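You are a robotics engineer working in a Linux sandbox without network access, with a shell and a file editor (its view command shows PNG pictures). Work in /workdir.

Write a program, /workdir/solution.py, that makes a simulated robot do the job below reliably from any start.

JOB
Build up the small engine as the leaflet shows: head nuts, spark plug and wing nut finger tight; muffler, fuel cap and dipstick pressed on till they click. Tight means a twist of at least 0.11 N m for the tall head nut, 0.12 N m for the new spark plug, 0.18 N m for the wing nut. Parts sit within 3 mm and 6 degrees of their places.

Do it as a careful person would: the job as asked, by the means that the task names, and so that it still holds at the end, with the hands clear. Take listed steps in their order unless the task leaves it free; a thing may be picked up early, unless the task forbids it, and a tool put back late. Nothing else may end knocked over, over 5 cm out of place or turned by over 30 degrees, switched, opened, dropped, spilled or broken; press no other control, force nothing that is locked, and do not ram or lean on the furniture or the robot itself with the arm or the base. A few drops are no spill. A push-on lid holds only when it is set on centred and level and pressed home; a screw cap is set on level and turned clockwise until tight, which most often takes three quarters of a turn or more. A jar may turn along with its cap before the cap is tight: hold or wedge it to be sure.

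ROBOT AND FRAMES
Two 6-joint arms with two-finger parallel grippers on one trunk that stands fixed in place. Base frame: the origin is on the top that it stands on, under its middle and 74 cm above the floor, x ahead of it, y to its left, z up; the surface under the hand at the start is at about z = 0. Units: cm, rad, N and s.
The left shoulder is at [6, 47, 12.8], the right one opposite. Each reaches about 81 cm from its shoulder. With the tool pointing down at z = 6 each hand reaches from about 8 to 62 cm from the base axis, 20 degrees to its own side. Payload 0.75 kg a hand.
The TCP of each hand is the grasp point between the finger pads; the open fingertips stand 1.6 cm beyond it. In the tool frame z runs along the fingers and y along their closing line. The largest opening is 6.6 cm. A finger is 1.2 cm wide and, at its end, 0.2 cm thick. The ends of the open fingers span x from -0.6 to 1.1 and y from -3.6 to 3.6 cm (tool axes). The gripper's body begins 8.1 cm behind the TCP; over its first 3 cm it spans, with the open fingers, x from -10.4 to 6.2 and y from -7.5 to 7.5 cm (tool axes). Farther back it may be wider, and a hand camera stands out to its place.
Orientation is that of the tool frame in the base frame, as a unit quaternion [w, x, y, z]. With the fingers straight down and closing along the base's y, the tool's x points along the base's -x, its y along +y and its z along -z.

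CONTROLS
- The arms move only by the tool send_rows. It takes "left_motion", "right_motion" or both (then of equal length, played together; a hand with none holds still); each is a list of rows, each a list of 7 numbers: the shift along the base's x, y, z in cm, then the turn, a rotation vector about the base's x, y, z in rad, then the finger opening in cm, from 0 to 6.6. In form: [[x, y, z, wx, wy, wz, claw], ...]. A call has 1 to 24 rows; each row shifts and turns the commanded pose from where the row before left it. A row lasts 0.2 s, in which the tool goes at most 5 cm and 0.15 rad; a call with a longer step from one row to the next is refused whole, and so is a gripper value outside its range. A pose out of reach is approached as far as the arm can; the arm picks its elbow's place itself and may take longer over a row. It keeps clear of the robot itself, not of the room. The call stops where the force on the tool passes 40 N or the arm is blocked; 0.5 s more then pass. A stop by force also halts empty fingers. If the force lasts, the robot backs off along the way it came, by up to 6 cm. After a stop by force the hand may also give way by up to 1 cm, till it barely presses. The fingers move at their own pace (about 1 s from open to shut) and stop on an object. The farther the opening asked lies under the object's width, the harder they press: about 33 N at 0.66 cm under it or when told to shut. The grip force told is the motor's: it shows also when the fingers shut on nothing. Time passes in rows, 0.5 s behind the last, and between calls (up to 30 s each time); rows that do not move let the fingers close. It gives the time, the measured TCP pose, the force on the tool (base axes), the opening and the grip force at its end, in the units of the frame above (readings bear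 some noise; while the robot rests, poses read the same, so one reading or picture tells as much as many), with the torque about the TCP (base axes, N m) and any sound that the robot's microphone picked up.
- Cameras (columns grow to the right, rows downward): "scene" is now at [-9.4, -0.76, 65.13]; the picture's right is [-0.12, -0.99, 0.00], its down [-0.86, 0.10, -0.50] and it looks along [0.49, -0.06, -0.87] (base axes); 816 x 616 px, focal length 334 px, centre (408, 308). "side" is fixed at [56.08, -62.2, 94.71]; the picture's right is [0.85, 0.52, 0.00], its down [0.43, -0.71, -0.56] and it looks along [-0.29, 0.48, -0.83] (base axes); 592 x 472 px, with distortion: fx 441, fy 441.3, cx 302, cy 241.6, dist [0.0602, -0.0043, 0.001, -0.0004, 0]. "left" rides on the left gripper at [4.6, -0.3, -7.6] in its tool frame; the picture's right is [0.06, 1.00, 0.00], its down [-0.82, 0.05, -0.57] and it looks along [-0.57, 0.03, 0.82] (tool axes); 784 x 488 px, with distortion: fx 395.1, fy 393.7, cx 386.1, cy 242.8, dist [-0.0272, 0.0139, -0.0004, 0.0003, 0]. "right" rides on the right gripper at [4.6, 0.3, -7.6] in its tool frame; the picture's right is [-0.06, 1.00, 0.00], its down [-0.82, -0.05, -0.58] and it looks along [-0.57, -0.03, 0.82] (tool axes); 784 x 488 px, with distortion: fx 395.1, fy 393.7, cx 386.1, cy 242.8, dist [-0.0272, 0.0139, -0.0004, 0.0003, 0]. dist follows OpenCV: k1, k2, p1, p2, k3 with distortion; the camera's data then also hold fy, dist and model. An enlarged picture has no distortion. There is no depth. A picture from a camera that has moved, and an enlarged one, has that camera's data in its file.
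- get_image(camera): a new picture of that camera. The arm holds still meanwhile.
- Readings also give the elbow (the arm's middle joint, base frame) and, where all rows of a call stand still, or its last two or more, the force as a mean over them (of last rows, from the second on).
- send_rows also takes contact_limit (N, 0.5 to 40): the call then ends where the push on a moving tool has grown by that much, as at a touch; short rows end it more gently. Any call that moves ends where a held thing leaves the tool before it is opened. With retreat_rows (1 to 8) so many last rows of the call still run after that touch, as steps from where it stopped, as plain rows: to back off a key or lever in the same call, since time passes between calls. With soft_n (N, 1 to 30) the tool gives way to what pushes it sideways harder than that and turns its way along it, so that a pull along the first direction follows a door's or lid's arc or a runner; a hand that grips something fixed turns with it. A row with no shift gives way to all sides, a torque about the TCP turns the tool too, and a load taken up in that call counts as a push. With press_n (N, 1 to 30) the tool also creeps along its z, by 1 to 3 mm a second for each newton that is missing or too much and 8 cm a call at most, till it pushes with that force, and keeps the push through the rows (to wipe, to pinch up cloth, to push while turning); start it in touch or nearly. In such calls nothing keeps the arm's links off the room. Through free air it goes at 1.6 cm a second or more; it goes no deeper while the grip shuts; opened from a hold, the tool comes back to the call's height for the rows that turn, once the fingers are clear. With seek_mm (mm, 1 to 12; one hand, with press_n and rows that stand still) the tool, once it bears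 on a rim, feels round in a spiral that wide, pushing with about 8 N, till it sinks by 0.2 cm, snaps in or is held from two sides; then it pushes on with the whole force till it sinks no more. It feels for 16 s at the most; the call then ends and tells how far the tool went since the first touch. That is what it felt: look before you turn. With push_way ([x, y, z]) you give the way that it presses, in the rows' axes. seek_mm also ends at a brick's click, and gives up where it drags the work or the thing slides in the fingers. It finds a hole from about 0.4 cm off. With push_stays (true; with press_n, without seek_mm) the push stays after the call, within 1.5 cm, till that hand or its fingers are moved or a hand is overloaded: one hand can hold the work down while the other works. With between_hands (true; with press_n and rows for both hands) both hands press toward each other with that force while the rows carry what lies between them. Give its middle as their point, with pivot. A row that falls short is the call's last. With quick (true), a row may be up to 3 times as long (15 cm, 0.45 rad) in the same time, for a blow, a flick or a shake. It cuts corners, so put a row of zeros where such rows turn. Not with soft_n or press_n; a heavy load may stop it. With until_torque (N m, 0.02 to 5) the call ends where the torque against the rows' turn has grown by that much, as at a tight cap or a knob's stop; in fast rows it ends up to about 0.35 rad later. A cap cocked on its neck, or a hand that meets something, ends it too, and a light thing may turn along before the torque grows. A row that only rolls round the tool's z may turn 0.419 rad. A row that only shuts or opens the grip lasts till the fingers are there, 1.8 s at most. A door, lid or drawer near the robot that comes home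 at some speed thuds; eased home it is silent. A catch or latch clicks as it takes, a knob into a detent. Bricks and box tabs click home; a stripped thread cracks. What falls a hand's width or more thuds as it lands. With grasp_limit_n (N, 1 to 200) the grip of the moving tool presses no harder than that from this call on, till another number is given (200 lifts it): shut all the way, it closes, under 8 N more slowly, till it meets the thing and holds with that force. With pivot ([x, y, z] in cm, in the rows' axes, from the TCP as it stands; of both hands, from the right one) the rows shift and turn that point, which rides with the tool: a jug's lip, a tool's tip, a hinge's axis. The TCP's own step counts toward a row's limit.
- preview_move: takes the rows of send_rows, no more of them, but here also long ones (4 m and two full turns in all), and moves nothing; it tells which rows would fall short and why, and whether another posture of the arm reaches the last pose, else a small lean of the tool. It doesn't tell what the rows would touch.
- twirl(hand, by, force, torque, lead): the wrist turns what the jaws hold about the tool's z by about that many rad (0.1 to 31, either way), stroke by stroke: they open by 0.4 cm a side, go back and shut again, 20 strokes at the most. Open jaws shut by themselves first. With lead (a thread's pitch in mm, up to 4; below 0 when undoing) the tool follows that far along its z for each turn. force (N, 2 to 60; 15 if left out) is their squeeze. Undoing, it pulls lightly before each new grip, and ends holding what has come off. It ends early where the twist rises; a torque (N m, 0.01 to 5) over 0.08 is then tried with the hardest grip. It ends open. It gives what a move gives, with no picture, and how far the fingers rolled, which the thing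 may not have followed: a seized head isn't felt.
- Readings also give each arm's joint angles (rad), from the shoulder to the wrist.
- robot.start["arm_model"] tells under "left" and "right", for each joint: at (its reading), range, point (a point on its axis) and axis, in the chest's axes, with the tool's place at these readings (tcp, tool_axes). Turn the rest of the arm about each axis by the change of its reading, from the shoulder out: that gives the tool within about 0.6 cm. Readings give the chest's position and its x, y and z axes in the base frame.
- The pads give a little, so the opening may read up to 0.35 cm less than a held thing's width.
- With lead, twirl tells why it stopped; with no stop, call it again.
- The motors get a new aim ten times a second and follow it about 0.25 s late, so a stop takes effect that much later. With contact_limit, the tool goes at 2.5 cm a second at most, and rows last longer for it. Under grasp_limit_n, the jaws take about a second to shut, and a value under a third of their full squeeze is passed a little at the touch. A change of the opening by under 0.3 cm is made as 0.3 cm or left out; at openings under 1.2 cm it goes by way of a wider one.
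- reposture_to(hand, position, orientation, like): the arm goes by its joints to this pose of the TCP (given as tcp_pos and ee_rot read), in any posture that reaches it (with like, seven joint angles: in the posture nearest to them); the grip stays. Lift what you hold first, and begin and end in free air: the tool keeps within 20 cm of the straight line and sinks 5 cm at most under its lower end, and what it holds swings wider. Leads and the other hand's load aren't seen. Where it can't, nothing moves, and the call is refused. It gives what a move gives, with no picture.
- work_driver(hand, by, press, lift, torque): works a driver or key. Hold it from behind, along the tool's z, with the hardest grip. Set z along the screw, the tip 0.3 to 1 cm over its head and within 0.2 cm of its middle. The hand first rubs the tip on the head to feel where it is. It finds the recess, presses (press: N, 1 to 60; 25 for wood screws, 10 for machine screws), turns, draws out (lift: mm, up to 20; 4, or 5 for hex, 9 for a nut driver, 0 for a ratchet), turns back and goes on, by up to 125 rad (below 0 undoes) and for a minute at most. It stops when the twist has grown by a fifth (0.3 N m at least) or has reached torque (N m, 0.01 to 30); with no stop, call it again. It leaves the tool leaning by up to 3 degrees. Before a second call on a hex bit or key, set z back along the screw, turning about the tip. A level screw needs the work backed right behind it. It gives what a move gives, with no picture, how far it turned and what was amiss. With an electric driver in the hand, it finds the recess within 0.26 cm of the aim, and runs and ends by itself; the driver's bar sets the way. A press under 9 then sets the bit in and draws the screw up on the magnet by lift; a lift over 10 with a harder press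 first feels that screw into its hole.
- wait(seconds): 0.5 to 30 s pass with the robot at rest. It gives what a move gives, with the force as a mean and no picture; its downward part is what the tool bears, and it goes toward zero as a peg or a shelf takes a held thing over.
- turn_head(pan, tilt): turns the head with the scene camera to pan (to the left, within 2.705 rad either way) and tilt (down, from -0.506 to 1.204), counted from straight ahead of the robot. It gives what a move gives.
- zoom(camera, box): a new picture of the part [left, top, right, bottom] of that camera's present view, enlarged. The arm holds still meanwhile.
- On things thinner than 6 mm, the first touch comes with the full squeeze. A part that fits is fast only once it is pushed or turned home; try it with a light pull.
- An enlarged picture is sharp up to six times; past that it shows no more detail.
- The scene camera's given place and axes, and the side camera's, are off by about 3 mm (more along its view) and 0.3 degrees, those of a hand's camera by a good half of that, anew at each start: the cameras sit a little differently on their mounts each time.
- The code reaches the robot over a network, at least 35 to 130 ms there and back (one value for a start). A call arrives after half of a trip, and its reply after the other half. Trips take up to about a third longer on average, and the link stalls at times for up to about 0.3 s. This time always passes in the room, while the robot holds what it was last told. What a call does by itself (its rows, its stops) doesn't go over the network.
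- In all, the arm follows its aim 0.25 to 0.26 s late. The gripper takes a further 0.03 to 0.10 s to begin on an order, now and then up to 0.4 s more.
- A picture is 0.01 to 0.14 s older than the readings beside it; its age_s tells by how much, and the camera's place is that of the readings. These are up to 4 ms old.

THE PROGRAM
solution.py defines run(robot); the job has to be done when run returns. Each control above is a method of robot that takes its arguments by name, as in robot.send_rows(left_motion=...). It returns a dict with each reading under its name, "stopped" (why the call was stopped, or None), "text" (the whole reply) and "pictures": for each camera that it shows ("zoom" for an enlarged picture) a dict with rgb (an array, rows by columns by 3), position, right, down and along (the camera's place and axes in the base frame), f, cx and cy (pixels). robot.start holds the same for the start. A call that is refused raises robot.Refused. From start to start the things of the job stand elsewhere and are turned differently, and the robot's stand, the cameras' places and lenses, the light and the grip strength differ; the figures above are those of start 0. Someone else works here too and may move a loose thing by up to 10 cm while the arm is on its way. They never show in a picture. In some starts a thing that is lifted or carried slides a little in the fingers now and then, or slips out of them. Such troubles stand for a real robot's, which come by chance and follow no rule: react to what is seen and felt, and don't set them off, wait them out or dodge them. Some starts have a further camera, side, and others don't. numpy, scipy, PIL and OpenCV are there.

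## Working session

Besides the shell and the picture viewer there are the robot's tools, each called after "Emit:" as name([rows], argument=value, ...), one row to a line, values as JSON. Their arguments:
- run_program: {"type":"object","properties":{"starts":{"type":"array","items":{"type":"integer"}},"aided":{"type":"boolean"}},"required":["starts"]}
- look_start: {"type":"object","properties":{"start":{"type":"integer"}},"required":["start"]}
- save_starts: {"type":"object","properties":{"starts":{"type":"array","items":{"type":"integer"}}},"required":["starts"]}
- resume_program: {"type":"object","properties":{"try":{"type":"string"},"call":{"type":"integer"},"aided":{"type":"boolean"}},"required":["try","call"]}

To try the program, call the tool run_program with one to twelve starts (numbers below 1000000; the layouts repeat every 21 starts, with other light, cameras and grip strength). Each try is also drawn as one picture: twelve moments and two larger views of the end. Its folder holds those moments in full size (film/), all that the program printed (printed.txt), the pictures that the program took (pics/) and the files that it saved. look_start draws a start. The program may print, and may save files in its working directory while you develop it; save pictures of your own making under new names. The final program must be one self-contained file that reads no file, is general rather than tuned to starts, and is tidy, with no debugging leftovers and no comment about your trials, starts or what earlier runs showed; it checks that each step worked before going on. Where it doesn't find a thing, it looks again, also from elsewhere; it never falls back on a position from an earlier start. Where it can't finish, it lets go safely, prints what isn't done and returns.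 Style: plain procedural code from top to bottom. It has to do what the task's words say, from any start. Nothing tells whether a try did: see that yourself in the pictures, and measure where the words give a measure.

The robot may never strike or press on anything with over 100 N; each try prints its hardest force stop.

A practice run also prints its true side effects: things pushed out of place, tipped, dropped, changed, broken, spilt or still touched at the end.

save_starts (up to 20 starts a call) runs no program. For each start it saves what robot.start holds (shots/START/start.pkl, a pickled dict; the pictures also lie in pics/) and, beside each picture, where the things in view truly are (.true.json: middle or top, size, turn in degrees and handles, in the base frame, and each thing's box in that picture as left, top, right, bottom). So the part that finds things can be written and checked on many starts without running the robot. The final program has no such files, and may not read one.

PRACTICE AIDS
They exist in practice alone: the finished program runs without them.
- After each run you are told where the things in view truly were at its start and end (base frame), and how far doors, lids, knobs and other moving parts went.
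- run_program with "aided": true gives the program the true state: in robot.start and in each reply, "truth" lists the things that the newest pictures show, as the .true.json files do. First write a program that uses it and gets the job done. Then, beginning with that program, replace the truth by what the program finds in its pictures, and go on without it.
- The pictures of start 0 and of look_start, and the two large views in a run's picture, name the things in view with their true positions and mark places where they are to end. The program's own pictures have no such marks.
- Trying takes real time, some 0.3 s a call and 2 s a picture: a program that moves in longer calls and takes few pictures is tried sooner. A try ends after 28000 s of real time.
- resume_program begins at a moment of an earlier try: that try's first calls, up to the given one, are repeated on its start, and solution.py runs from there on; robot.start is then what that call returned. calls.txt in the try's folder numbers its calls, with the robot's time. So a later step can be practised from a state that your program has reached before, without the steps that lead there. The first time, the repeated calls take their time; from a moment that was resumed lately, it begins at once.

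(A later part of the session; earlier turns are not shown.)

```bash
cd /workdir; cat src/g_world.py src/h_motion.py
```

```text
# ---------------------------------------------------------------- what is known of the robot and the room

class Trouble(Exception):
    """Something didn't go as planned."""


def ask(control, **arguments):
    reply = getattr(world.robot, control)(**arguments)
    if 'time_s' in reply:
        world.reading, world.clicked = reply, world.clicked or 'snap' in str(reply.get('heard'))
    return reply


def read_tool(hand):
    return pose(world.reading[hand + '_tcp_pos'], Rotation.from_quat(np.roll(world.reading[hand + '_ee_rot'], -1)).as_matrix())


def read_joints(hand, read):
    return backward(hand, shifted(read, stand_error(hand)))


def joints_now(hand):
    return read_joints(hand, read_tool(hand)) + joint_errors(hand)


def tool_now(hand):
    return forward(hand, joints_now(hand))


def width_now(hand):
    return world.reading[hand + '_gripper_width']


def engine_pose(errors):
    return pose(errors[:3], about_z(errors[3]))


def camera_pose(camera, read, errors):
    """Where a camera truly is when its pose reads so."""
    errors = errors[FIRST_ERROR[camera]:]
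    if camera in HANDS:
        mount = world.arms[camera].mount
        tool = forward(camera, read_joints(camera, read @ inverse(mount)) + errors[:6])
        read, errors = shifted(tool, errors[6:9] - stand_error(camera)) @ mount, errors[9:]
    return read @ pose(errors[:3], turn(errors[3:6]))


def sighting_misfit(sighting, errors):
    expected = inverse(camera_pose(sighting.camera, sighting.read, errors)) @ engine_pose(errors)
    change = inverse(sighting.seen) @ expected
    return sighting.weight @ np.r_[place(change, UP * DECK) - UP * DECK, turn_vector(change[:3, :3])]


def calibrate():
    """Finds the errors of the readings that best explain all sightings of the engine."""
    for _ in range(2):
        normal, pull = np.diag(ERROR_SPREADS ** -2), -world.errors / ERROR_SPREADS ** 2
        for sighting in world.sightings:
            first = FIRST_ERROR[sighting.camera]
            used = np.r_[:4, first:first + (15 if sighting.camera in HANDS else 6)]
            misfit = sighting_misfit(sighting, world.errors)
            if sighting.rates is None or len(world.sightings) < 12:
                sighting.rates = np.array([(sighting_misfit(sighting, world.errors + 1e-5 * step) - misfit) / 1e-5
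                                           for step in np.eye(len(pull))[used]])
            trust = 1 / (1 + sighting.settled * (misfit @ misfit) / 30)
            normal[np.ix_(used, used)] += trust * sighting.rates @ sighting.rates.T
            pull[used] -= trust * sighting.rates @ misfit
        world.errors = world.errors + np.linalg.solve(normal, pull)
    world.engine = engine_pose(world.errors)


def things(without=()):
    """The name and pose of everything that stands about or is held."""
    found = [('engine', world.engine), *world.furniture.items()]
    for part in world.parts:
        if part.frame is not None and not any(part is left_out for left_out in without):
            found.append((part.name, tool_now(part.hand) @ part.in_hand if part.hand else part.frame))
    return found


def lens_view(camera, frame):
    """What a camera would show from a pose, without the picture."""
    return SimpleNamespace(**{**vars(world.lenses[camera]), 'frame': frame, 'hulls': [], 'things': []})


def hide_behind_robot(view, camera, postures):
    """Tells a view what of the robot stands in its way; of a camera's own arm, only the fingers do."""
    pieces = [(corners, 0.3) for corners in POST_CORNERS[1:]]
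    for hand, joints in postures.items():
        elbow, wrist, tool = arm_links(hand, joints)
        corners = [place(tool, piece) for piece in hand_pieces(width_now(hand))]
        corners += [link_corners(elbow, wrist, 3.2), link_corners(SHOULDER[hand], elbow, 4.5)]
        pieces += [(piece, 0.12) for piece in corners[:6]] + [(piece, 0.3) for piece in corners[6:] if hand != camera]
    view.hulls = [hull_planes(corners, margin) for corners, margin in pieces if shows_in(view, corners)]
    return view


def look(camera, at=None, half=12.0):
    """A new view, enlarged round a point if one is given."""
    if at is None:
        picture = ask('get_image', camera=camera)['pictures'][camera]
    else:
        whole = lens_view(camera, tool_now(camera) @ world.arms[camera].mount if camera in HANDS else world.lenses[camera].frame)
        size = whole.size / np.clip(whole.size[1] / (2 * half * pixels_per_cm(whole, at)), 1.2, 6)
        corner = np.clip(project(whole, at) - size / 2, 0, whole.size - size)
        picture = ask('zoom', camera=camera, box=[int(v) for v in (*corner, *(corner + size))])['pictures']['zoom']
    view = make_view(picture)
    view.camera, view.read = camera, view.frame
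    view.frame = camera_pose(camera, view.read, world.errors)
    return hide_behind_robot(view, camera, {hand: joints_now(hand) for hand in HANDS})


def hide_behind(views, without=(), engine=True):
    """Tells the views which things may stand in the way of the one sought."""
    for view in views:
        view.things = [(bulk_of(name), frame) for name, frame in things(without)[not engine:]
                       if shows_in(view, box_corners(shape_of(name), frame))]
    return views


def fit_engine(view, reach):
    """The engine as a view shows it, if it does; it may be so far from where it is thought to be."""
    hide_behind([view], engine=False)
    free = freedom(place(world.engine, UP * DECK), [0.6 * reach] * 3, [reach * (0.025 if view.camera in HANDS else 0.008)] * 3)
    starts = [turned(world.engine, view.frame[:3, 2] * angle, free.pivot) for angle in np.arange(-int(reach / 2), int(reach / 2) + 1) * 0.04]
    result = search(shape_of('engine'), starts, [view], free, reach) if reach > 0.5 else \
        fit(shape_of('engine'), world.engine, [view], free, [0.3, 0.2, 0.15, 0.1, 0.07, 0.05])
    return result if result.score > 0.38 and result.count > 120 else None


def sight_engine(view, reach=0.25):
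    """Learns from a view of the engine, and gives the engine's pose as that view shows it."""
    result = fit_engine(view, reach)
    if result is None:
        return None
    spread = np.kron(np.eye(2), result.frame[:3, :3].T) @ result.free.twists
    doubt = spread @ np.linalg.inv(result.information - 0.999 * np.eye(6)) @ spread.T + np.diag([0.02] * 3 + [0.1 * DEG] * 3) ** 2
    seen = inverse(view.frame) @ result.frame
    world.sightings.append(SimpleNamespace(camera=view.camera, read=view.read, seen=seen, rates=None, settled=reach <= 0.5,
                                           weight=np.linalg.cholesky(np.linalg.inv(doubt)).T))
    calibrate()
    view.frame = camera_pose(view.camera, view.read, world.errors)
    return view.frame @ seen


# ---------------------------------------------------------------- keeping clear

JOINT_LOW = np.array([-2.9, -1.6, 0.42, -2.6, 0.22, -3.0])
JOINT_HIGH = np.array([2.9, 1.19, 3.02, 2.6, 2.14, 3.0])
REST_POSTURE = np.array([0, -0.75, 1.95, 0, 1.85, 0])
FAR = 5.0


def in_range(joints):
    return ((joints > JOINT_LOW) & (joints < JOINT_HIGH)).all(-1)


def room_around(centres, radii, obstacles):
    """The least distance of each set of balls (sets, balls, 3) from the robot's posts and the obstacles."""
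    x, y, z = np.moveaxis(centres, -1, 0)
    room, low, high = np.full(z.shape, FAR), centres.min((0, 1)), centres.max((0, 1))
    for (px, py), half, top in POSTS:
        if (low[:2] - half - FAR < (px, py)).all() and (high[:2] + half + FAR > (px, py)).all():
            dx, dy = np.abs(x - px), np.abs(y - py)
            room = np.minimum(room, np.maximum(np.max([dx, dy, (dx + dy) / np.sqrt(2)], 0) - half, z - top))
    for name, frame in obstacles:
        bulk = bulk_of(name)
        corners = box_corners(bulk, frame)
        first, last = corners.min(0), corners.max(0)
        if (first < high).all() and (last > low).all():
            near = (z < last[2]) & (x > first[0]) & (x < last[0]) & (y > first[1]) & (y < last[1])
            distance = distance_to(bulk, place(inverse(frame), centres[near]))
            room[near] = np.minimum(room[near], np.where(distance < bulk.margin - 1e-3, distance, FAR))
    return (room - radii).min(1)


def arm_room(hand, joints, opening, obstacles):
    """How far the hand and the forearm stay from the obstacles in each of some postures."""
    elbow, wrist, tool = arm_links(hand, joints)
    balls = hand_balls(opening)
    forearm = wrist[:, None] + (elbow - wrist)[:, None] * np.linspace(0, 0.6, 6)[:, None]
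    return np.minimum(room_around(place(tool, balls[:, :3]), balls[:, 3], obstacles), room_around(forearm, 3.5, obstacles) * 2)


def over_table(tools, opening):
    """The height of the hand's lowest point."""
    balls = hand_balls(opening)
    return (tools[..., 2, :3] @ balls[:, :3].T - balls[:, 3]).min(-1) + tools[..., 2, 3] + 0.05


def outer_points(name, frames):
    points = bulk_of(name).creases[:, :3]
    return place(frames, points[::1 + len(points) // 150])


def held_by(hand):
    return next((part for part in world.parts if part.hand == hand), None)


def path_room(hand, path):
    """How far the arm and its load stay from everything else in each of some postures."""
    part, tools = held_by(hand), forward(hand, path)
    opening, obstacles = world.arms[hand].opening if part is None else width_now(hand), things([part])
    rooms = [arm_room(hand, path, opening, obstacles), over_table(tools, opening) + 0.1]
    if part is not None:
        points = outer_points(part.name, tools @ part.in_hand)
        rooms += [room_around(points, 0.0, obstacles), points[..., 2].min(1) + 0.1]
    return np.min(rooms, 0)


# ---------------------------------------------------------------- moving

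def dead_band(hand, joints):
    """The middle and half width of the band by which each joint trails its aim, from weight and friction."""
    elbow, wrist, tool = arm_links(hand, joints)
    outward = np.array([np.cos(joints[0]), np.sin(joints[0]), 0])
    elbow, wrist, tip = (np.array([elbow, wrist, tool[:3, 3]]) - SHOULDER[hand]) @ outward
    shoulder_load, elbow_load = 0.081 * elbow + 0.084 * wrist + 0.03 * tip, 0.084 * wrist + 0.03 * tip - 0.114 * elbow
    return (1e-3 * np.array([0, -2.7 * shoulder_load, -3.2 * elbow_load, 0, -0.5, 0]),
            1e-3 * np.array([4.5, max(2.0 * abs(shoulder_load), 4), 2.1 * abs(elbow_load), 3.3, 1.5, 3.5]))


def aim_for(hand, joints, ways=0):
    middle, half = dead_band(hand, joints)
    return joints - joint_errors(hand) + middle + ways * half + world.arms[hand].bias


def set_aim(hand, aim):
    """Sends the arm to an aim close by. Unlike rows, this leaves no doubt about where the aim is."""
    target = shifted(forward(hand, aim), -stand_error(hand))
    reply = ask('reposture_to', hand=hand, position=target[:3, 3].tolist(), like=world.reading[hand + '_joint angles'],
                orientation=np.roll(Rotation.from_matrix(target[:3, :3]).as_quat(), 1).tolist())
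    world.arms[hand].aim = aim
    return not reply['stopped']


def retake(hand):
    """Sets the aim, which is unknown after a stop, to where the arm stands."""
    arm = world.arms[hand]
    arm.aim, arm.bias = joints_now(hand) - joint_errors(hand), np.zeros(6)
    with suppress(world.robot.Refused):
        set_aim(hand, aim_for(hand, joints_now(hand)))


def rows_through(hand, aims, opening):
    """Rows that lead the aim through these joint angles, each with the aim at its end."""
    rows, last = [], world.arms[hand].aim
    for aim in aims:
        step = difference(forward(hand, last), forward(hand, aim))
        count = int(max(norm(step[:3]) / 4.7, norm(step[3:]) / 0.143)) + 1
        ends = np.linspace(last, aim, count + 1)
        tools = forward(hand, ends)
        rows += [([*difference(a, b).tolist(), float(opening)], end) for a, b, end in zip(tools, tools[1:], ends[1:])]
        last = aim
    return rows


def aims_along(hand, path):
    """The aims for a path of true joint angles, leading every joint by its friction."""
    anchor, ways, aims = joints_now(hand), np.zeros(6), []
    for joints in path:
        moving = np.abs(joints - anchor) > 7e-4
        ways, anchor = np.where(moving, np.sign(joints - anchor), ways), np.where(moving, joints, anchor)
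        aims.append(aim_for(hand, joints, ways))
    return aims


def note_lag(hand, joints):
    """Learns by how much the arm fell short of a posture in free air."""
    arm, lag = world.arms[hand], np.clip(joints - joints_now(hand), -0.02, 0.02)
    arm.bias = np.clip(arm.bias + lag * np.clip(np.abs(lag) * 100, 0.3, 0.9), -0.03, 0.03)


def play(hand, path, free=True, **limits):
    """Moves through true joint angles, a row each; tells if it got through."""
    arm = world.arms[hand]
    rows = rows_through(hand, aims_along(hand, path), arm.opening)
    for first in range(0, len(rows), 24):
        batch = rows[first:first + 24]
        reply = ask('send_rows', **{hand + '_motion': [row for row, _ in batch]}, **limits)
        arm.aim = batch[-1][1]
        if reply['stopped'] or any('out of reach' in key for key in reply):
            retake(hand)
            return False
    if free:
        note_lag(hand, path[-1])
    return True


def set_fingers(hand, opening, **limits):
    world.arms[hand].opening = float(np.clip(opening, 0, 6.6))
    ask('send_rows', **{hand + '_motion': [[0.0] * 6 + [world.arms[hand].opening]] * 2}, **limits)


def line(start, end, count):
    step = difference(start, end)
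    return np.array([pose(start[:3, 3] + share * step[:3], turn(share * step[3:]) @ start[:3, :3])
                     for share in np.arange(1, count + 1) / count])


def glide(hand, target, pace=1.0, free=True, **limits):
    """Moves the tool along a straight line, by so many cm a row."""
    start = tool_now(hand)
    step = difference(start, target)
    path = backward(hand, line(start, target, int(max(norm(step[:3]), 15 * norm(step[3:])) / pace) + 1))
    if np.abs(np.diff(np.vstack([joints_now(hand), path]), axis=0)).max() > 0.6:
        raise Trouble('the wrist is at its limit')
    return play(hand, path, free, **limits)


def settle(hand, target, tolerance=0.05, point=(0, 0, 0)):
    """Corrects the pose till a point of the tool is within tolerance of its place, or just clear of what lies under it."""
    arm, bias = world.arms[hand], world.arms[hand].bias
    if np.abs(backward(hand, target) - joints_now(hand)).max() > 0.1 and not glide(hand, target):
        raise Trouble('the arm was held up')
    for _ in range(7):
        now = tool_now(hand)
        miss = place(now, point) - place(target, point)
        if miss[2] > 0 and world.reading[hand + '_ft_force'][2] > 13:
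            target, arm.bias = shifted(target, UP * (miss[2] + 0.03)), bias
        elif norm(miss) < tolerance and norm(difference(now, target)[3:]) < 0.012:
            break
        joints = backward(hand, target)
        if not set_aim(hand, aims_along(hand, [joints])[0]):
            retake(hand)
            raise Trouble('the arm was held up')
        note_lag(hand, joints)


def raised(hand, joints, height):
    """The posture with the hand that much higher. As far as the reach asks, the wrist is drawn in and the hand leans out."""
    _, wrist, tool = arm_links(hand, joints)
    offset = wrist + UP * height - SHOULDER[hand]
    widest = np.sqrt(max(max(57.0, norm(wrist - SHOULDER[hand])) ** 2 - offset[2] ** 2, 1))
    outward, excess = unit(offset * [1, 1, 0]), max(norm(offset[:2]) - widest, 0)
    leaning = turned(tool, np.cross(outward, UP) * min(excess / HAND, 0.15) * (tool[2, 2] < -0.9), wrist)
    return np.clip(backward(hand, shifted(leaning, UP * height - outward * excess)), JOINT_LOW, JOINT_HIGH)


def rows_along(hand, corners):
    """Postures, a row each, along a path with corners; slow near its ends and corners."""
    path = []
    for start, end in zip(corners, corners[1:]):
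        tools = forward(hand, np.linspace(start, end, 7))
        steps = np.array([difference(a, b) for a, b in zip(tools, tools[1:])])
        count = int(6 * max(norm(steps[:, :3], axis=1).max() / 3.6, norm(steps[:, 3:], axis=1).max() / 0.115)) + 2
        speeds = np.r_[0.5, np.ones(count - 2), 0.4]
        path += list(start + (np.cumsum(speeds) / speeds.sum())[:, None] * (end - start)) * bool(np.abs(end - start).max() > 1e-6)
    return np.array(path or corners[-1:])


def stops_near(hand, joints):
    """Postures by which the hand may leave a tight place."""
    tool = forward(hand, joints)
    inward = unit(SHOULDER[hand] - tool[:3, 3]) * [5, 5, 0]
    back, drawn = backward(hand, np.array([backed(tool, 4), shifted(tool, inward + UP * 5)])).clip(JOINT_LOW, JOINT_HIGH)
    lifted = [raised(hand, base, height) for base in (joints, back, drawn) for height in (4, 9, 16, 26)]
    return [back, drawn] + lifted + [base + swing * np.eye(6)[0] for base in lifted[1::8] for swing in (-0.25, 0.25)]


def free_way(hand, start, goal):
    """The corners of the shortest way that keeps clear of everything."""
    stops = np.array([start, goal, REST_POSTURE, *stops_near(hand, start), *stops_near(hand, goal)])
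    places, end_rooms = forward(hand, stops)[:, :3, 3], path_room(hand, stops[:2])
    lengths = 2 + np.maximum(norm(places - places[:, None], axis=-1) / 3.6, norm(stops - stops[:, None], axis=-1) / 0.115)
    safe = {}
    while True:
        before, route = dijkstra(lengths, indices=1, return_predecessors=True)[1], [0]
        while route[-1] != 1:
            route.append(before[route[-1]])
        legs = {tuple(sorted(leg)) for leg in zip(route, route[1:])}
        if legs <= set(safe):
            break
        for a, b in legs - set(safe):
            path = np.linspace(stops[a], stops[b], int(2 * lengths[a, b]))
            room, from_ends = path_room(hand, path), norm(forward(hand, path)[:, None, :3, 3] - places[:2], axis=-1)
            wanted = np.minimum(end_rooms - 0.2 + 0.2 * from_ends, 1.8).min(1)
            safe[a, b] = (room > np.minimum(wanted - 0.3, 0.5)).all()
            lengths[a, b] = lengths[b, a] = lengths[a, b] + 20 * (wanted - room).clip(0).max() + 500 * (not safe[a, b])
    if not all(safe[leg] for leg in legs):
        raise Trouble('there is no free way')
    return stops[route]


def travel(hand, goal):
    if not play(hand, rows_along(hand, free_way(hand, joints_now(hand), goal))):
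        raise Trouble('the arm was held up')


def park(hand, watching=False):
    """Takes an arm out of the way, with its camera on the engine if it is to watch."""
    posture = REST_POSTURE + watching * np.array([heading(world.engine[:3, 3] - SHOULDER[hand]), 0, 0, 0, -0.5, 0])
    if np.abs(joints_now(hand) - posture).max() > 0.1:
        world.arms[hand].opening = 6.6
        travel(hand, posture)


def clears_base(hand, path, opening):
    """Whether the robot lets the hand come as near to the arm's own base as in these postures, with a little to spare."""
    tools = forward(hand, path)
    inward = (SHOULDER[hand] - tools[:, :3, 3]) * [1, 1, 0]
    if norm(inward, axis=1).min() > 30:
        return True
    closer = [aim_for(hand, joints) for joints in backward(hand, shifted(tools, 0.5 * unit(inward)))]
    tools = forward(hand, np.vstack([np.linspace(world.arms[hand].aim, raised(hand, closer[0], 20), 6), closer]))
    rows = [[*difference(a, b).tolist(), min(opening + 0.5, 6.6)] for a, b in zip(tools, tools[1:])]
    return 'fall short' not in ask('preview_move', **{hand + '_motion': rows})['text']
```

```bash
cd /workdir; cat src/i_grasps.py src/j_start.py
```

```text
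# ---------------------------------------------------------------- choosing grasps

SPINS = pose(rotation=spins(2, np.arange(24) * 15 * DEG))
LEANS = np.arange(-180, 180, 7.5) * DEG
TOO_TIGHT = 1.5


def gripping(hold, lean=0.0, flip=0):
    """The tool's pose in the part's frame for a grip, leaning from the part's axis."""
    square = turn(np.cross((0, 1, 0), hold.closing) * 90 * DEG)
    return backed(pose(hold.at, square @ about_z(np.pi * flip) @ about_y(np.pi - lean)), hold.depth)


@lru_cache(None)
def grasps_of(name):
    """The ways to hold a part, each with the tool's pose in the part's frame."""
    grasps = []
    for hold in KINDS[name].grips:
        hulls = [hull_planes(piece, 0) for piece in hand_pieces(hold.width)]
        endwise = hold.closing is UP
        leans = LEANS[::12] if endwise and KINDS[name].folds != 2 else LEANS
        for lean, flip in product(leans, range(1 + (endwise or hold.at[:2].any()))):
            tool = gripping(hold, lean, flip)
            points = place(inverse(tool), shape_of(name).creases[:, :3])
            if all((points @ planes[:, :3].T + planes[:, 3]).max(1).min() > -0.13 for planes in hulls):
                grasps.append(SimpleNamespace(**vars(hold), tool=tool))
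    return grasps


def alike(name, frame, any_spin=False):
    """The poses of a part that come to the same thing."""
    folds = KINDS[name].folds
    return frame @ SPINS[::24 if folds == 1 else 12 if folds == 2 and not any_spin else 1]


def posture_cost(joints):
    """Grows where the arm is stretched, folded, twisted or near a limit."""
    q = np.moveaxis(joints, -1, 0)
    cost = 8 * (0.8 - q[2]).clip(0) ** 2 + 4 * (q[2] - 2.6).clip(0) ** 2 + 3 * (0.7 - q[4]).clip(0) ** 2 + \
        0.12 * q[3] ** 2 + 0.03 * q[5] ** 2 + 10 * (np.abs(q[5]) - 2.7).clip(0) ** 2
    return np.where(in_range(joints), cost, np.inf)


def visit_costs(hand, tools):
    """The cost of the postures for each series of poses (series, poses, 4, 4), and those postures."""
    joints = backward(hand, tools)
    smooth = np.abs(np.diff(joints, axis=1)).max((1, 2), initial=0) < 1.0
    from_base = norm(place(tools, [(0, 3.2, -4), (0, -3.2, -4)]) - SHOULDER[hand] * [1, 1, 0], axis=-1).min(-1)
    return np.where(smooth, (posture_cost(joints) + 0.8 * (16.5 - from_base).clip(0)).max(1), np.inf), joints


def room_cost(hand, costs, joints, openings, obstacles):
    """What the tight places add to some costs; from TOO_TIGHT on, the hand would touch something."""
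    added, possible = np.full(len(costs), np.inf), np.isfinite(costs)
    if possible.any():
        rooms = [arm_room(hand, joints[possible].reshape(-1, 6), opening, obstacles) for opening in openings]
        room = np.reshape(rooms, (len(openings), possible.sum(), -1)).min((0, 2))
        added[possible] = 0.3 / (room.clip(0) + 0.15) - 10 * room.clip(max=0)
    return added


def with_room(hand, options, openings, obstacles):
    added = room_cost(hand, options.costs, options.joints, openings, obstacles)
    return np.where(added < TOO_TIGHT, options.costs + added, np.inf)


def open_width(grasp):
    return min(grasp.width + (0.4 if grasp.sink else 0.9), 6.6)


def goals_on_engine(name, seat):
    """The poses at which a part may be let go over its seat, with their costs and the height of the way down."""
    kind = KINDS[name]
    frames = [alike(name, shifted(world.engine @ seat, UP * height), True) for height in kind.let_go]
    heights = np.repeat(kind.let_go, len(frames[0]))
    return SimpleNamespace(frames=np.vstack(frames), costs=np.abs(heights - heights[0]), rises=kind.entry + 1.5 - heights, heights=heights,
                           dearest=DEAR)


def lift_of(part):
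    """How far a part has to go straight up to come free."""
    foot = part.frame[:3, 3]
    if part.seated:
        return 1.5 + max(part.seat[2, 3] + KINDS[part.name].entry - foot[2], 0)
    if 'rack' in world.furniture and distance_to(bulk_of('rack'), place(inverse(world.furniture['rack']), foot + UP * 0.5)) < 0:
        return 1.2 + RACK_TOP - foot[2]
    return 1.1 if part.frame[2, 3] < STAND_TOP - 0.4 or tilt(part.frame) > 0.5 else 1.5


def pick_frames(part):
    """The frames of a part that a grasp may be applied to; of a roundish one that lies, the first is rolled level."""
    x, y, z = part.frame[2, :3]
    level = wrapped(np.arctan2(-x, y), np.pi) * (abs(z) < 0.8 and KINDS[part.name].folds != 2)
    return alike(part.name, part.frame @ pose(rotation=about_z(level)))


def pick_options(part, hand, hold, tools):
    """Rates some poses of the tool for a pick; each is first raised as far as the table asks."""
    index = np.nonzero((tools[:, 2, 2] < -0.4) & (np.abs(tools[:, 2, 1]) < 0.45))[0]
    rises = (-over_table(tools[index], open_width(hold))).clip(0)
    tools = shifted(tools[index], rises[:, None] * UP)
    costs, joints = visit_costs(hand, np.stack([backed(tools, 5.5), backed(tools, 2), tools, shifted(tools, UP * lift_of(part))], 1))
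    costs += hold.cost + 1.5 * (tools[:, 2, 2] + 1) + 6 * tools[:, 2, 1] ** 2
    costs += np.where(hold.depth - rises * tools[:, 2, 2] < TIP - 0.08, 1.5 * rises, np.inf)
    for tried in world.tried:
        unlike = norm(tools[:, :3, 2] - tried[:3, 2], axis=1) + norm(np.cross(tools[:, :3, 1], tried[:3, 1]), axis=1)
        costs += 0.8 * (unlike < 0.3) * (norm(tools[:, :3, 3] - tried[:3, 3], axis=1) < 3)
    return SimpleNamespace(tools=tools, costs=costs, joints=joints, index=index)


def put_options(goals, hand, grip, opening):
    tools = goals.frames @ grip
    index = np.nonzero((tools[:, 2, 2] < 0.15) & (np.abs(tools[:, 2, 1]) < 0.5))[0]
    tools, rises = tools[index], goals.rises[index, None] * UP
    costs, joints = visit_costs(hand, np.stack([shifted(tools, rises), shifted(tools, rises / 2), tools, backed(tools, 2.5)], 1))
    costs += goals.costs[index] + 1.5 * (tools[:, 2, 2] + 1) + np.where(over_table(tools, opening) > -0.3, 0, np.inf)
    return SimpleNamespace(tools=tools, costs=costs, joints=joints, index=index)


def odd_grasps(part):
    """Grasps a little askew that get at a part in a tight place, found by trial and error."""
    random, obstacles, frames, grasps = np.random.default_rng(len(world.tried)), things([part]), pick_frames(part), []
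    for hand, hold in product(HANDS, KINDS[part.name].grips):
        square = np.array([grasp.tool for grasp in grasps_of(part.name) if grasp.at is hold.at])
        spin, choice = np.mgrid[:len(frames), :len(square)].reshape(2, -1)
        askew, best = np.zeros((len(spin), 3)), []
        for scatter in (0.8, 0.5, 0.3, 0.15):
            askew = (askew + random.normal(0, scatter, askew.shape)).clip(-1, 1)
            bent = pose(UP * hold.depth, Rotation.from_rotvec(askew * [0.2, 0.1, 0.4]).as_matrix())
            tools = square[choice] @ backed(bent, hold.depth)
            picks = pick_options(part, hand, hold, frames[spin] @ tools)
            costs = picks.costs + room_cost(hand, picks.costs, picks.joints, [open_width(hold)], obstacles)
            order = np.argsort(costs + 0.4 * askew[picks.index, 2] ** 2)[:min(12, np.isfinite(costs).sum())]
            best = picks.index[order].repeat(10)
            if not len(best):
                break
            spin, choice, askew = spin[best], choice[best], askew[best]
        grasps += [SimpleNamespace(**{**vars(hold), 'cost': hold.cost + 0.8 * bend ** 2}, tool=tools[k])
                   for k, bend in zip(best[:30:10], askew[:30:10, 2])]
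    return grasps


def plan_move(part, goals, more_grasps=()):
    """The best grasp to take a part from where it is to one of some goals."""
    obstacles, frames, options = things([part]), pick_frames(part), []
    for hand, grasp in product(HANDS, [*grasps_of(part.name), *more_grasps]):
        picks = pick_options(part, hand, grasp, frames @ grasp.tool)
        if np.isfinite(picks.costs).any() and grasp.cost < goals.dearest:
            puts = put_options(goals, hand, grasp.tool, open_width(grasp))
            options.append((picks.costs.min() + puts.costs.min(initial=np.inf), hand, grasp, picks, puts))
    best = SimpleNamespace(cost=np.inf)
    for bound, hand, grasp, picks, puts in sorted(options, key=lambda option: option[0]):
        if bound + 0.3 >= best.cost:
            break
        pick_costs = with_room(hand, picks, [open_width(grasp)], obstacles)
        if pick_costs.min() + puts.costs.min() < best.cost:
            put_costs = with_room(hand, puts, [grasp.width, min(grasp.width + KINDS[part.name].spread, 6.6)], obstacles)
            while pick_costs.min() + put_costs.min() < best.cost and not clears_base(hand, picks.joints[pick_costs.argmin()], open_width(grasp)):
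                pick_costs[pick_costs.argmin()] = np.inf
            if pick_costs.min() + put_costs.min() < best.cost:
                best = SimpleNamespace(cost=pick_costs.min() + put_costs.min(), hand=hand, grasp=grasp,
                                       pick=picks.tools[pick_costs.argmin()], put=puts.tools[put_costs.argmin()],
                                       goal=puts.index[put_costs.argmin()])
    return best


def resting_pose(name, spot, yaw, lean, spin):
    """A part on the table with its middle over a spot, its top leaning by so many degrees towards yaw."""
    shape, rotation = shape_of(name), about_z(yaw) @ about_y(lean * DEG) @ about_z((90 + spin) * DEG)
    low = (shape.creases[:, :3] @ rotation[2]).min()
    return pose((*(spot - (rotation @ shape.middle)[:2]), -low), rotation)


def free_spots(part):
    """For each arm a roomy spot in easy reach, and one between the arms."""
    spots = np.mgrid[10:46:1.5, -48:48.1:1.5].reshape(2, -1).T
    around = np.vstack([polygon(radius, 12) for radius in (0.1, 2.5, 5)])
    balls = np.dstack([spots[:, None] + around, np.ones((len(spots), len(around)))])
    obstacles = things([part])
    room = np.minimum(room_around(balls, 0.0, obstacles), room_around(balls + UP * 8, 0.0, obstacles))
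    reach = np.array([norm(spots - SHOULDER[hand][:2], axis=1) for hand in HANDS])
    merits = [room.clip(max=3) - 0.01 * (reach[k] - 38) ** 2 - 0.03 * norm(spots - part.frame[:2, 3], axis=1) for k in (0, 1)]
    return [spots[merit.argmax()] for merit in merits + [room.clip(max=3) - 0.01 * (reach.max(0) - 38) ** 2]]


def goals_on_table(part, goals):
    """Poses on the table from which the part could well be taken to its goals."""
    frames, costs = [], []
    for spot in free_spots(part):
        yaw = heading(SHOULDER[HANDS[int(spot[1] < 0)]][:2] - spot)
        for lean, spin in KINDS[part.name].rests:
            for swing in [0] if lean == 0 and KINDS[part.name].folds != 1 else [0, -50, 50] if lean else range(0, 360, 60):
                frame = resting_pose(part.name, spot, yaw + swing * DEG, lean, spin)
                if room_around(outer_points(part.name, frame[None]), 0.0, things([part]))[0] > 1:
                    stand_in = SimpleNamespace(**{**vars(part), 'frame': frame})
                    real, part.frame = part.frame, None
                    cost = plan_move(stand_in, goals).cost
                    part.frame = real
                    frames += list(alike(part.name, shifted(frame, UP * 0.1), lean == 0))
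                    costs += [cost] * (len(frames) - len(costs))
    return SimpleNamespace(frames=np.reshape(frames, (-1, 4, 4)), costs=np.array(costs), rises=np.full(len(costs), 3.0),
                           dearest=np.inf)


# ---------------------------------------------------------------- getting to know the engine and the arms

def begin(robot):
    world.robot, world.reading, world.clicked = robot, robot.start, False
    world.errors, world.sightings = np.zeros(len(ERROR_SPREADS)), []
    world.furniture, world.parts, world.ruled_out, world.tried = {}, [], [], []
    world.lenses = {hand: make_view(robot.start['pictures'][hand]) for hand in HANDS}
    world.arms = {hand: SimpleNamespace(aim=None, bias=np.zeros(6), opening=6.6, mount=inverse(read_tool(hand)) @ world.lenses[hand].frame)
                  for hand in HANDS}
    world.engine = pose((30, 0, 0))
    for hand in HANDS:
        retake(hand)


def find_engine():
    for hand in HANDS:
        park(hand)
    for pan in (0.0, 0.25, -0.25):
        ask('turn_head', pan=pan, tilt=0.98)
        view = world.lenses['scene'] = look('scene')
        starts = [pose((32, 40 * pan, 0), about_z(yaw)) for yaw in np.arange(-24, 25, 8) * DEG]
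        result = search(shape_of('engine'), starts, [view], freedom((32, 40 * pan, 10), [6, 6, 0.2], [0.003, 0.003, 0.1]), 14, 5, 1200)
        if result.score > 0.4:
            world.errors[:4] = *result.frame[:2, 3], 0, heading(result.frame[:3, 0])
            world.engine = engine_pose(world.errors)
            if sight_engine(look('scene', place(world.engine, UP * 12), 15), 1.0) is not None:
                return
    raise Trouble('the engine is not to be seen')


def viewing_pose(hand, point, distance, swing, lean, roll):
    """The tool's pose that shows a point above the fingertips; swing and roll count from the arm's own side."""
    side = heading(point - SHOULDER[hand])
    rotation = about_z(side + swing) @ about_y(np.pi - lean) @ about_z(roll)
    return pose(point, rotation) @ pose((1.5 + 0.12 * distance, 0, -distance))


def calibrate_arm(hand):
    """Looks at the engine from several sides, which shows how far the arm's readings are off."""
    park(other(hand))
    side, sighted = 1 if hand == 'left' else -1, 0
    for distance, swing, lean, roll in ((14, 0, 30, 0), (11, 45, 35, -20), (9, 0, 12, 75), (9, -40, 45, 20), (9, 0, 15, -70),
                                        (12, 20, 55, 0), (16, -20, 25, 30)):
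        joints = backward(hand, viewing_pose(hand, place(world.engine, UP * DECK), distance, *np.array([swing * side, lean, roll * side]) * DEG))
        if sighted < 5 and in_range(joints):
            travel(hand, joints)
            sighted += sight_engine(look(hand), (6, 3, 1.5, 1, 0.8)[sighted]) is not None
    if sighted < 3:
        raise Trouble(f'the {hand} hand does not see the engine')
    park(hand, watching=True)
    sight_engine(look(hand, place(world.engine, UP * DECK), 12), 1.5)
```

```bash
cd /workdir; cat src/k_handling.py
```

```text
# ---------------------------------------------------------------- seeing a part from close by

FINE = [0.2, 0.15, 0.1, 0.07, 0.05, 0.04]


def new_part(name, frame):
    return SimpleNamespace(name=name, frame=frame, hand=None, in_hand=None, seat=None, seated=False)


def lose(part, why):
    world.parts = [kept for kept in world.parts if kept is not part]
    raise Trouble(f'the {part.name} {why}')


def doubt(part, why):
    """Gives up a part that may have moved or have been mistaken; a spot that fails twice is ruled out."""
    world.ruled_out.append((part.name, middle_of(part.name, part.frame)))
    lose(part, why)


def middle_of(name, frame):
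    return place(frame, shape_of(name).middle)


def folds_of(name):
    return KINDS[name].folds if name in KINDS else 2


def twins(name, frame):
    """A pose and, of a hexagon, the one turned on by half a face."""
    return [frame @ spin for spin in SPINS[:1 + 2 * (folds_of(name) == 6):2]]


def lookalikes(name, frame):
    """Ways to rest that are easily taken for this one: a plate turned by quarters or off its stand, a wing nut tipped over."""
    if folds_of(name) == 1:
        steps = (0, STAND_TOP * np.sign(STAND_TOP / 2 - frame[2, 3]))[:1 + (name == 'gasket')]
        return [shifted(frame @ spin, UP * step) for step in steps for spin in SPINS[::6]][1:]
    if folds_of(name) == 2 and tilt(frame) > 0.5:
        spot, yaw = middle_of(name, frame)[:2], heading(frame[:3, 2])
        return [resting_pose(name, spot, yaw, lean, spin) for lean, spin in KINDS[name].poses if lean]
    return []


def resting_freedom(name, frame, reach, height=0.15):
    lying = tilt(frame) > 0.5
    turns = [0.1 if lying and folds_of(name) == 2 else 0.012, 0.012, min(0.3 * reach, 0.2) * bool(lying or folds_of(name))]
    return freedom(middle_of(name, frame), [reach, reach, height], turns, about_z(heading(frame[:3, 2])))


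def sight_part(part, start, views, reach):
    """Fits a part that stands about in some views, the newest first; tells whether it is there."""
    hide_behind(views, [part])
    results = [search(shape_of(part.name), twins(part.name, frame), views, resting_freedom(part.name, frame, reach * 0.6), reach)
               for frame in [start] + lookalikes(part.name, start) * (not part.seated)]
    result = max(results, key=lambda found: found.score * (found.count > 0.5 * results[0].count) + 0.03 * (found is results[0]))
    if result.score < 0.4 or result.count <= 20:
        return False
    part.frame = result.frame
    note_stand(part)
    return True


def note_stand(part):
    if part.name == 'gasket' and abs(part.frame[2, 3] - STAND_TOP) < 0.6:
        world.furniture['stand'] = shifted(part.frame, -UP * part.frame[2, 3])


def sight_held(part, views):
    """Fits a part in the fingers. It likely sits as before, but it may have slid."""
    hide_behind(views, [part])
    tool, shape = tool_now(part.hand), shape_of(part.name)
    before, pivot, axes = tool @ part.in_hand, place(tool, UP * 1.1), tool[:3, :3]
    free = freedom(pivot, [0.06, 0.07, 0.06], [0.03, 0.03, 0.03], axes)
    result = max((fit(shape, start, views, free, FINE) for start in twins(part.name, before)), key=lambda found: found.score)
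    swings = [(0, angle, 0) for angle in (0, -0.1, 0.1, -0.2, 0.2, -0.3, 0.3)] + [(0, 0, angle) for angle in (-0.15, 0.15, -0.3, 0.3)]
    starts = [start for swing in swings for start in twins(part.name, turned(before, axes @ swing, pivot))]
    slid = search(shape, starts, views, freedom(pivot, [0.3, 0.08, 0.3], [0.04, 0.1, 0.06], axes), 1.0, 2)
    if slid.score > result.score + 0.08 + 0.1 * (result.score > 0.5) and slid.count > 0.7 * result.count:
        result = slid
    if result.score < 0.3 or result.count < 15 or width_now(part.hand) < 0.2:
        raise Trouble(f'the {part.name} is not in the hand')
    part.in_hand = inverse(tool) @ result.frame


def views_round(part, hand):
    """Views of a part's seat from the working hand, the idle hand and the head, and the seat's pose in them."""
    park(other(hand), watching=True)
    views = [look(hand)]
    engine = sight_engine(views[0])
    engine = world.engine if engine is None else engine
    for camera in (other(hand), 'scene'):
        view = look(camera, place(engine, (*part.seat[:2, 3], DECK + 1)), 9)
        result = fit_engine(view, 0.25)
        if result is not None:
            view.frame = engine @ inverse(result.frame) @ view.frame
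            views.append(view)
    return views, engine @ part.seat


def sight_seated(part, hand):
    """Fits a part on or above its seat; gives its height, or None if it isn't there."""
    kind, shape = KINDS[part.name], shape_of(part.name)
    views, seat = views_round(part, hand)
    seat, turns = unspun(part.name, seat, part.frame), np.arange(36 // kind.folds if kind.folds > 1 else 1) * 10 * DEG
    play = 0.12 if part.name in ('element', 'strainer') else 0.04
    free = freedom(middle_of(part.name, seat), [play, play, 0.4], [0.015, 0.015, 0.15 if kind.folds > 1 else 0.01])
    starts = [shifted(seat, UP * height) @ pose(rotation=about_z(angle)) for height in np.arange(0, kind.entry + 0.3, 0.4) for angle in turns]
    result = search(shape, starts, hide_behind(views, [part]), free, 0.3, 3)
    if result.score < 0.35 or result.count < 15:
        return None
    part.frame = result.frame
    return place(inverse(seat), result.frame[:3, 3])[2]


# ---------------------------------------------------------------- taking and putting

NUDGES = [(0, 0), (0, 0), (0.1, 0), (-0.1, 0), (0, 0.1), (0, -0.1)]


def unspun(name, target, frame):
    """The target, turned about its axis as the frame is, if the part's spin makes no difference."""
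    if KINDS[name].folds == 1:
        return target
    rotation = (inverse(target) @ frame)[:3, :3]
    return target @ pose(rotation=about_z(np.arctan2(rotation[1, 0] - rotation[0, 1], rotation[0, 0] + rotation[1, 1])))


def carried_along(name, before, after):
    """The least motion that takes a part from one pose to another."""
    return (after if KINDS[name].folds == 2 else unspun(name, after, before)) @ inverse(before)


def tool_for(part, target, like):
    """The tool's pose, nearest to another one, that brings the held part to a target."""
    return unspun(part.name, target, like @ part.in_hand) @ inverse(part.in_hand)


def take(part, plan):
    """Picks a part up; if it lies so that the plan no longer serves, tells so and leaves it."""
    hand, grasp, arm, start = plan.hand, plan.grasp, world.arms[plan.hand], part.frame
    park(other(hand))
    world.tried.append(plan.pick)
    arm.opening = min(open_width(grasp) + 0.5, 6.6)
    travel(hand, backward(hand, backed(plan.pick, 5.5)))
    views = []
    for back in (2.8, 0.8, 0):
        views.insert(0, look(hand))
        if not sight_part(part, start, views, 1.5):
            world.tried.pop()
            doubt(part, 'is not where it was')
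        seen = part.frame
        drift = UP * wrapped(np.diff(outer_points(part.name, np.array([start, seen]))[..., 2].min(1)), STAND_TOP)
        part.frame = shifted(seen, -drift)
        pick = carried_along(part.name, start, part.frame) @ plan.pick
        pick = shifted(pick, UP * max(-over_table(pick, open_width(grasp)), 0))
        if norm(difference(plan.pick, pick)[2:] * [0.25, 1, 1, 1]) > 0.2:
            world.tried.pop()
            return False
        if back > 1 and arm_room(hand, backward(hand, line(backed(pick, 4), pick, 4)), open_width(grasp), things([part])).min() < -0.1:
            return False
        pick = shifted(pick, drift)
        arm.opening = open_width(grasp)
        glide(hand, backed(pick, back), 0.8, back > 1)
        settle(hand, backed(pick, back), 0.06 if grasp.sink else 0.1, UP * TIP)
    if (tool_now(hand) - pick)[2, 3] > 0.35:
        raise Trouble(f'the fingers do not get down to the {part.name}')
    if grasp.sink:
        set_fingers(hand, 0, grasp_limit_n=3)
        glide(hand, backed(pick, -grasp.sink), 0.15, False)
    set_fingers(hand, 0, grasp_limit_n=KINDS[part.name].squeeze)
    tool, lift = tool_now(hand), lift_of(part)
    part.hand, part.in_hand, part.seated = hand, inverse(tool) @ seen, False
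    part.in_hand[1, 3] -= place(part.in_hand, grasp.at)[1]
    glide(hand, shifted(tool, UP * lift), 0.5, False)
    sight_held(part, [look(hand)])
    return True


def height_over(part, seat):
    return place(inverse(seat), (tool_now(part.hand) @ part.in_hand)[:3, 3])[2]


def lower_into(part, put, lowest):
    """Brings the held part over its seat and down to a height above it; where it catches, tries again close by."""
    hand, kind = part.hand, KINDS[part.name]
    travel(hand, backward(hand, tool_for(part, shifted(world.engine @ part.seat, UP * (kind.entry + 1.5)), put)))
    for attempt, nudge in enumerate(NUDGES):
        for above in (0.8, 0.25)[attempt > 0:]:
            views, seat = views_round(part, hand)
            sight_held(part, views)
            target = shifted(seat, (*nudge, 0))
            settle(hand, tool_for(part, shifted(target, UP * (kind.entry + above)), put), 0.04 + 0.1 * above, part.in_hand[:3, 3])
        for height in sorted({max(kind.entry - 0.7, lowest), lowest}, reverse=True):
            goal, foot = tool_for(part, shifted(target, UP * height), put), part.in_hand[:3, 3]
            highest = max(height, kind.stop) + min(0.35, (kind.entry - kind.stop) / 2)
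            glide(hand, goal, 0.25, False)
            if height_over(part, seat) > highest or kind.folds == 1 and norm((place(tool_now(hand), foot) - place(goal, foot))[:2]) > 0.1:
                settle(hand, goal, 0.12, foot)
            if height_over(part, seat) > highest:
                break
        else:
            return shifted(seat, UP * kind.stop)
        glide(hand, tool_for(part, shifted(target, UP * (kind.entry + 0.8)), put), 0.5, False)
    raise Trouble(f'the {part.name} does not go in')


def let_go(part, frame):
    hand = part.hand
    frame = unspun(part.name, frame, tool_now(hand) @ part.in_hand)
    set_fingers(hand, width_now(hand) + 0.3 + KINDS[part.name].spread)
    part.hand, part.frame = None, frame
    if width_now(hand) < world.arms[hand].opening - 0.4:  # a finger has caught on something
        glide(hand, shifted(tool_now(hand), UP * 0.7), 0.15, False)
    glide(hand, backed(tool_now(hand), 3.5), 0.7)


def put_down(part, put, target):
    """Sets the held part on the table."""
    hand = part.hand
    travel(hand, backward(hand, tool_for(part, shifted(target, UP * 3), put)))
    glide(hand, tool_for(part, shifted(target, UP * 0.5), put), 0.6)
    down = tool_for(part, shifted(target, -UP * 0.15), put)
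    glide(hand, shifted(down, UP * max(-over_table(down, width_now(hand) + 1), 0)), 0.2, False)
    let_go(part, shifted(target, -UP * 0.1))


def bring(part):
    """Takes a part, by way of the table if it lies awkwardly, and sets it on its seat; gives the hand that did it."""
    for _ in range(6):
        goals = goals_on_engine(part.name, part.seat)
        plan = plan_move(part, goals)
        if plan.cost > 4.0:
            table = goals_on_table(part, goals)
            first = plan_move(part, table, odd_grasps(part))
            if first.cost + 1 < plan.cost:
                if take(part, first):
                    put_down(part, first.put, table.frames[first.goal])
                continue
        if np.isfinite(plan.cost) and take(part, plan):
            frame, part.seated = lower_into(part, plan.put, goals.heights[plan.goal]), True
            let_go(part, frame)
            return plan.hand
    doubt(part, 'cannot be taken')


# ---------------------------------------------------------------- screwing and pressing

def twist_now(hand):
    """The torque against a clockwise turn, the wrist's friction included."""
    return -np.dot(world.reading[hand + '_wrist_torque'], tool_now(hand)[:3, 2])


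def roll(hand, angle, opening, joints=None, **limits):
    """Sets the fingers and turns the last joint alone, the others resting at some angles; tells if it got through."""
    arm, count = world.arms[hand], int(abs(angle) / 0.41) + 1
    rows = [[0.0] * 6 + [opening]] * (opening != arm.opening)
    if joints is not None:
        aim = np.r_[aim_for(hand, joints)[:5], arm.aim[5]]
        rows += [row for row, _ in rows_through(hand, [aim], opening)]
        arm.aim = aim
    rows += [[0.0] * 3 + (forward(hand, arm.aim)[:3, 2] * angle / count).tolist() + [opening]] * count
    arm.aim, arm.opening = arm.aim + angle * np.eye(6)[5], opening
    if ask('send_rows', **{hand + '_motion': rows}, **limits)['stopped']:
        retake(hand)
        return False
    return True


def from_above(part, hold, opening, lean_cost, sweep):
    """The hand and the pose for a grip along a part's axis, leaning no more than the reach asks."""
    point, options = place(part.frame, hold.at), []
    for hand, lean in product(HANDS, np.array([0, 2, 3, 4, 5, 6.5, 10, 15, 22]) * DEG):
        axis = np.cross(UP, unit((SHOULDER[hand] - point) * [1, 1, 0]))
        tools = np.array([turned(frame @ gripping(hold), axis * lean, point) for frame in part.frame @ SPINS[::24 // (KINDS[part.name].folds or 8)]])
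        costs, joints = visit_costs(hand, tools[:, None])
        room = arm_room(hand, joints[:, 0], opening, things([part]))
        costs += lean_cost * lean * (1 + 6 * lean) + 12 * (0.58 - joints[:, 0, 2]).clip(0)
        costs += np.where((room.min() if sweep else room) > 0, 0, 10) + 0.1 * np.abs(joints[:, 0, 5] + sweep)
        options.append((costs.min(), hand, tools[costs.argmin()]))
    cost, hand, tool = min(options, key=lambda option: option[0])
    if cost > 10:
        raise Trouble(f'the {part.name} is out of reach')
    return hand, tool


def hover_over(part, hand, tool):
    """Goes to just above a pose at a part on its seat and looks; gives the corrected pose and the part's height."""
    start, kind = part.frame, KINDS[part.name]
    park(other(hand), watching=True)
    joints = backward(hand, tool)
    travel(hand, raised(hand, joints, 2.6))
    height = sight_seated(part, hand)
    if height is None:
        lose(part, 'is not on its place')
    spin = heading((inverse(start) @ part.frame)[:3, 0]) * bool(kind.folds)
    spin = wrapped(spin, 2 * np.pi / (kind.folds or 1))
    return shifted(tool, part.frame[:3, 3] - start[:3, 3]) @ pose(rotation=about_z(-spin)), height


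def wrist_friction(hand):
    opening, twists = world.arms[hand].opening, []
    for angle in (0.15, -0.15):
        roll(hand, angle, opening, grasp_limit_n=200)
        twists.append(twist_now(hand))
    return np.clip((twists[0] - twists[1]) / 2, 0.07, 0.2)


def screw_down(part):
    """Turns a part down its thread until it is tight: in long strokes at first, then feeling the twist step by step."""
    kind = KINDS[part.name]
    thread, face, lead = kind.thread, 2 * np.pi / kind.folds, kind.thread.pitch / (2 * np.pi)
    opening, end = thread.hold.width + 0.75, (face * (5.4 // face) + thread.play) / 2
    hand, tool = from_above(part, thread.hold, opening, 25, end)
    arm = world.arms[hand]
    arm.opening = opening
    tool, first = hover_over(part, hand, tool)
    glide(hand, backed(tool, 1.2), 0.6)
    settle(hand, tool, 0.07, UP)
    friction, twist, wary, play = wrist_friction(hand), 0.0, 0, thread.play
    height = kind.stop if first > kind.stop - 0.25 else first
    while twist < thread.twist and height > -0.4:
        joints = backward(hand, shifted(tool, UP * (max(height, 0) - first)))
        if arm.aim[5] > end - 0.05 and twist < 0.1 or arm.aim[5] > 2.9:
            roll(hand, -face * ((arm.aim[5] + end + 0.1 - thread.play) // face) - thread.play, opening, joints)
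            settle(hand, forward(hand, np.r_[joints[:5], joints_now(hand)[5]]), 0.2, UP)
            play = thread.play
        before, free = joints_now(hand)[5], min(end - arm.aim[5], (height - 0.08) / lead + play)
        rest = joints if arm.opening == opening else None
        if free > 0.5 and wary <= 0 and twist < 0.1:
            wary = 0 if roll(hand, free, thread.shut, rest, until_torque=0.16) else 2
        else:
            roll(hand, 0.08 if twist > 0.1 or wary == 2 else 0.15 if thread.play else 0.3, thread.shut, rest)
            wary -= 1
        done = max(joints_now(hand)[5] - before, 0.05)
        twist, height, play = twist_now(hand) - friction, height - max(done - play, 0) * lead, max(play - done, 0)
        if width_now(hand) < 1.0:
            twist, height = 0.0, -1.0
    jammed = height > 0.2 or norm((place(tool_now(hand), UP) - place(tool, UP))[:2]) > 0.45
    roll(hand, -thread.play / 2, opening + 0.3)
    glide(hand, forward(hand, raised(hand, joints_now(hand), 2.8)), 0.7)
    if twist < thread.twist or jammed:
        raise Trouble(f'the {part.name} does not get tight')
    return hand


def press_home(part):
    """Pushes a part down with the shut fingers, harder and harder, until it clicks; a valve only until it is down."""
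    kind = KINDS[part.name]
    hand, tool = from_above(part, grip(kind.top, 0, TIP), 0.0, 3, 0)
    world.arms[hand].opening = 2.0
    tool, height = hover_over(part, hand, tool)
    set_fingers(hand, 0, grasp_limit_n=200)
    settle(hand, shifted(tool, UP * 0.3), 0.1, UP * TIP)
    for force in (10, 17, 24, 30):
        reply = ask('send_rows', **{hand + '_motion': [[0.0] * 7] * 10}, press_n=force, push_way=[0, 0, -1])
        if world.clicked or reply['stopped'] or tool_now(hand)[2, 3] < tool[2, 3] - height - (0.8 if kind.stop else 0):
            break
    retake(hand)
    world.arms[hand].opening = 2.0
    travel(hand, raised(hand, joints_now(hand), 3.5))
    return hand
```

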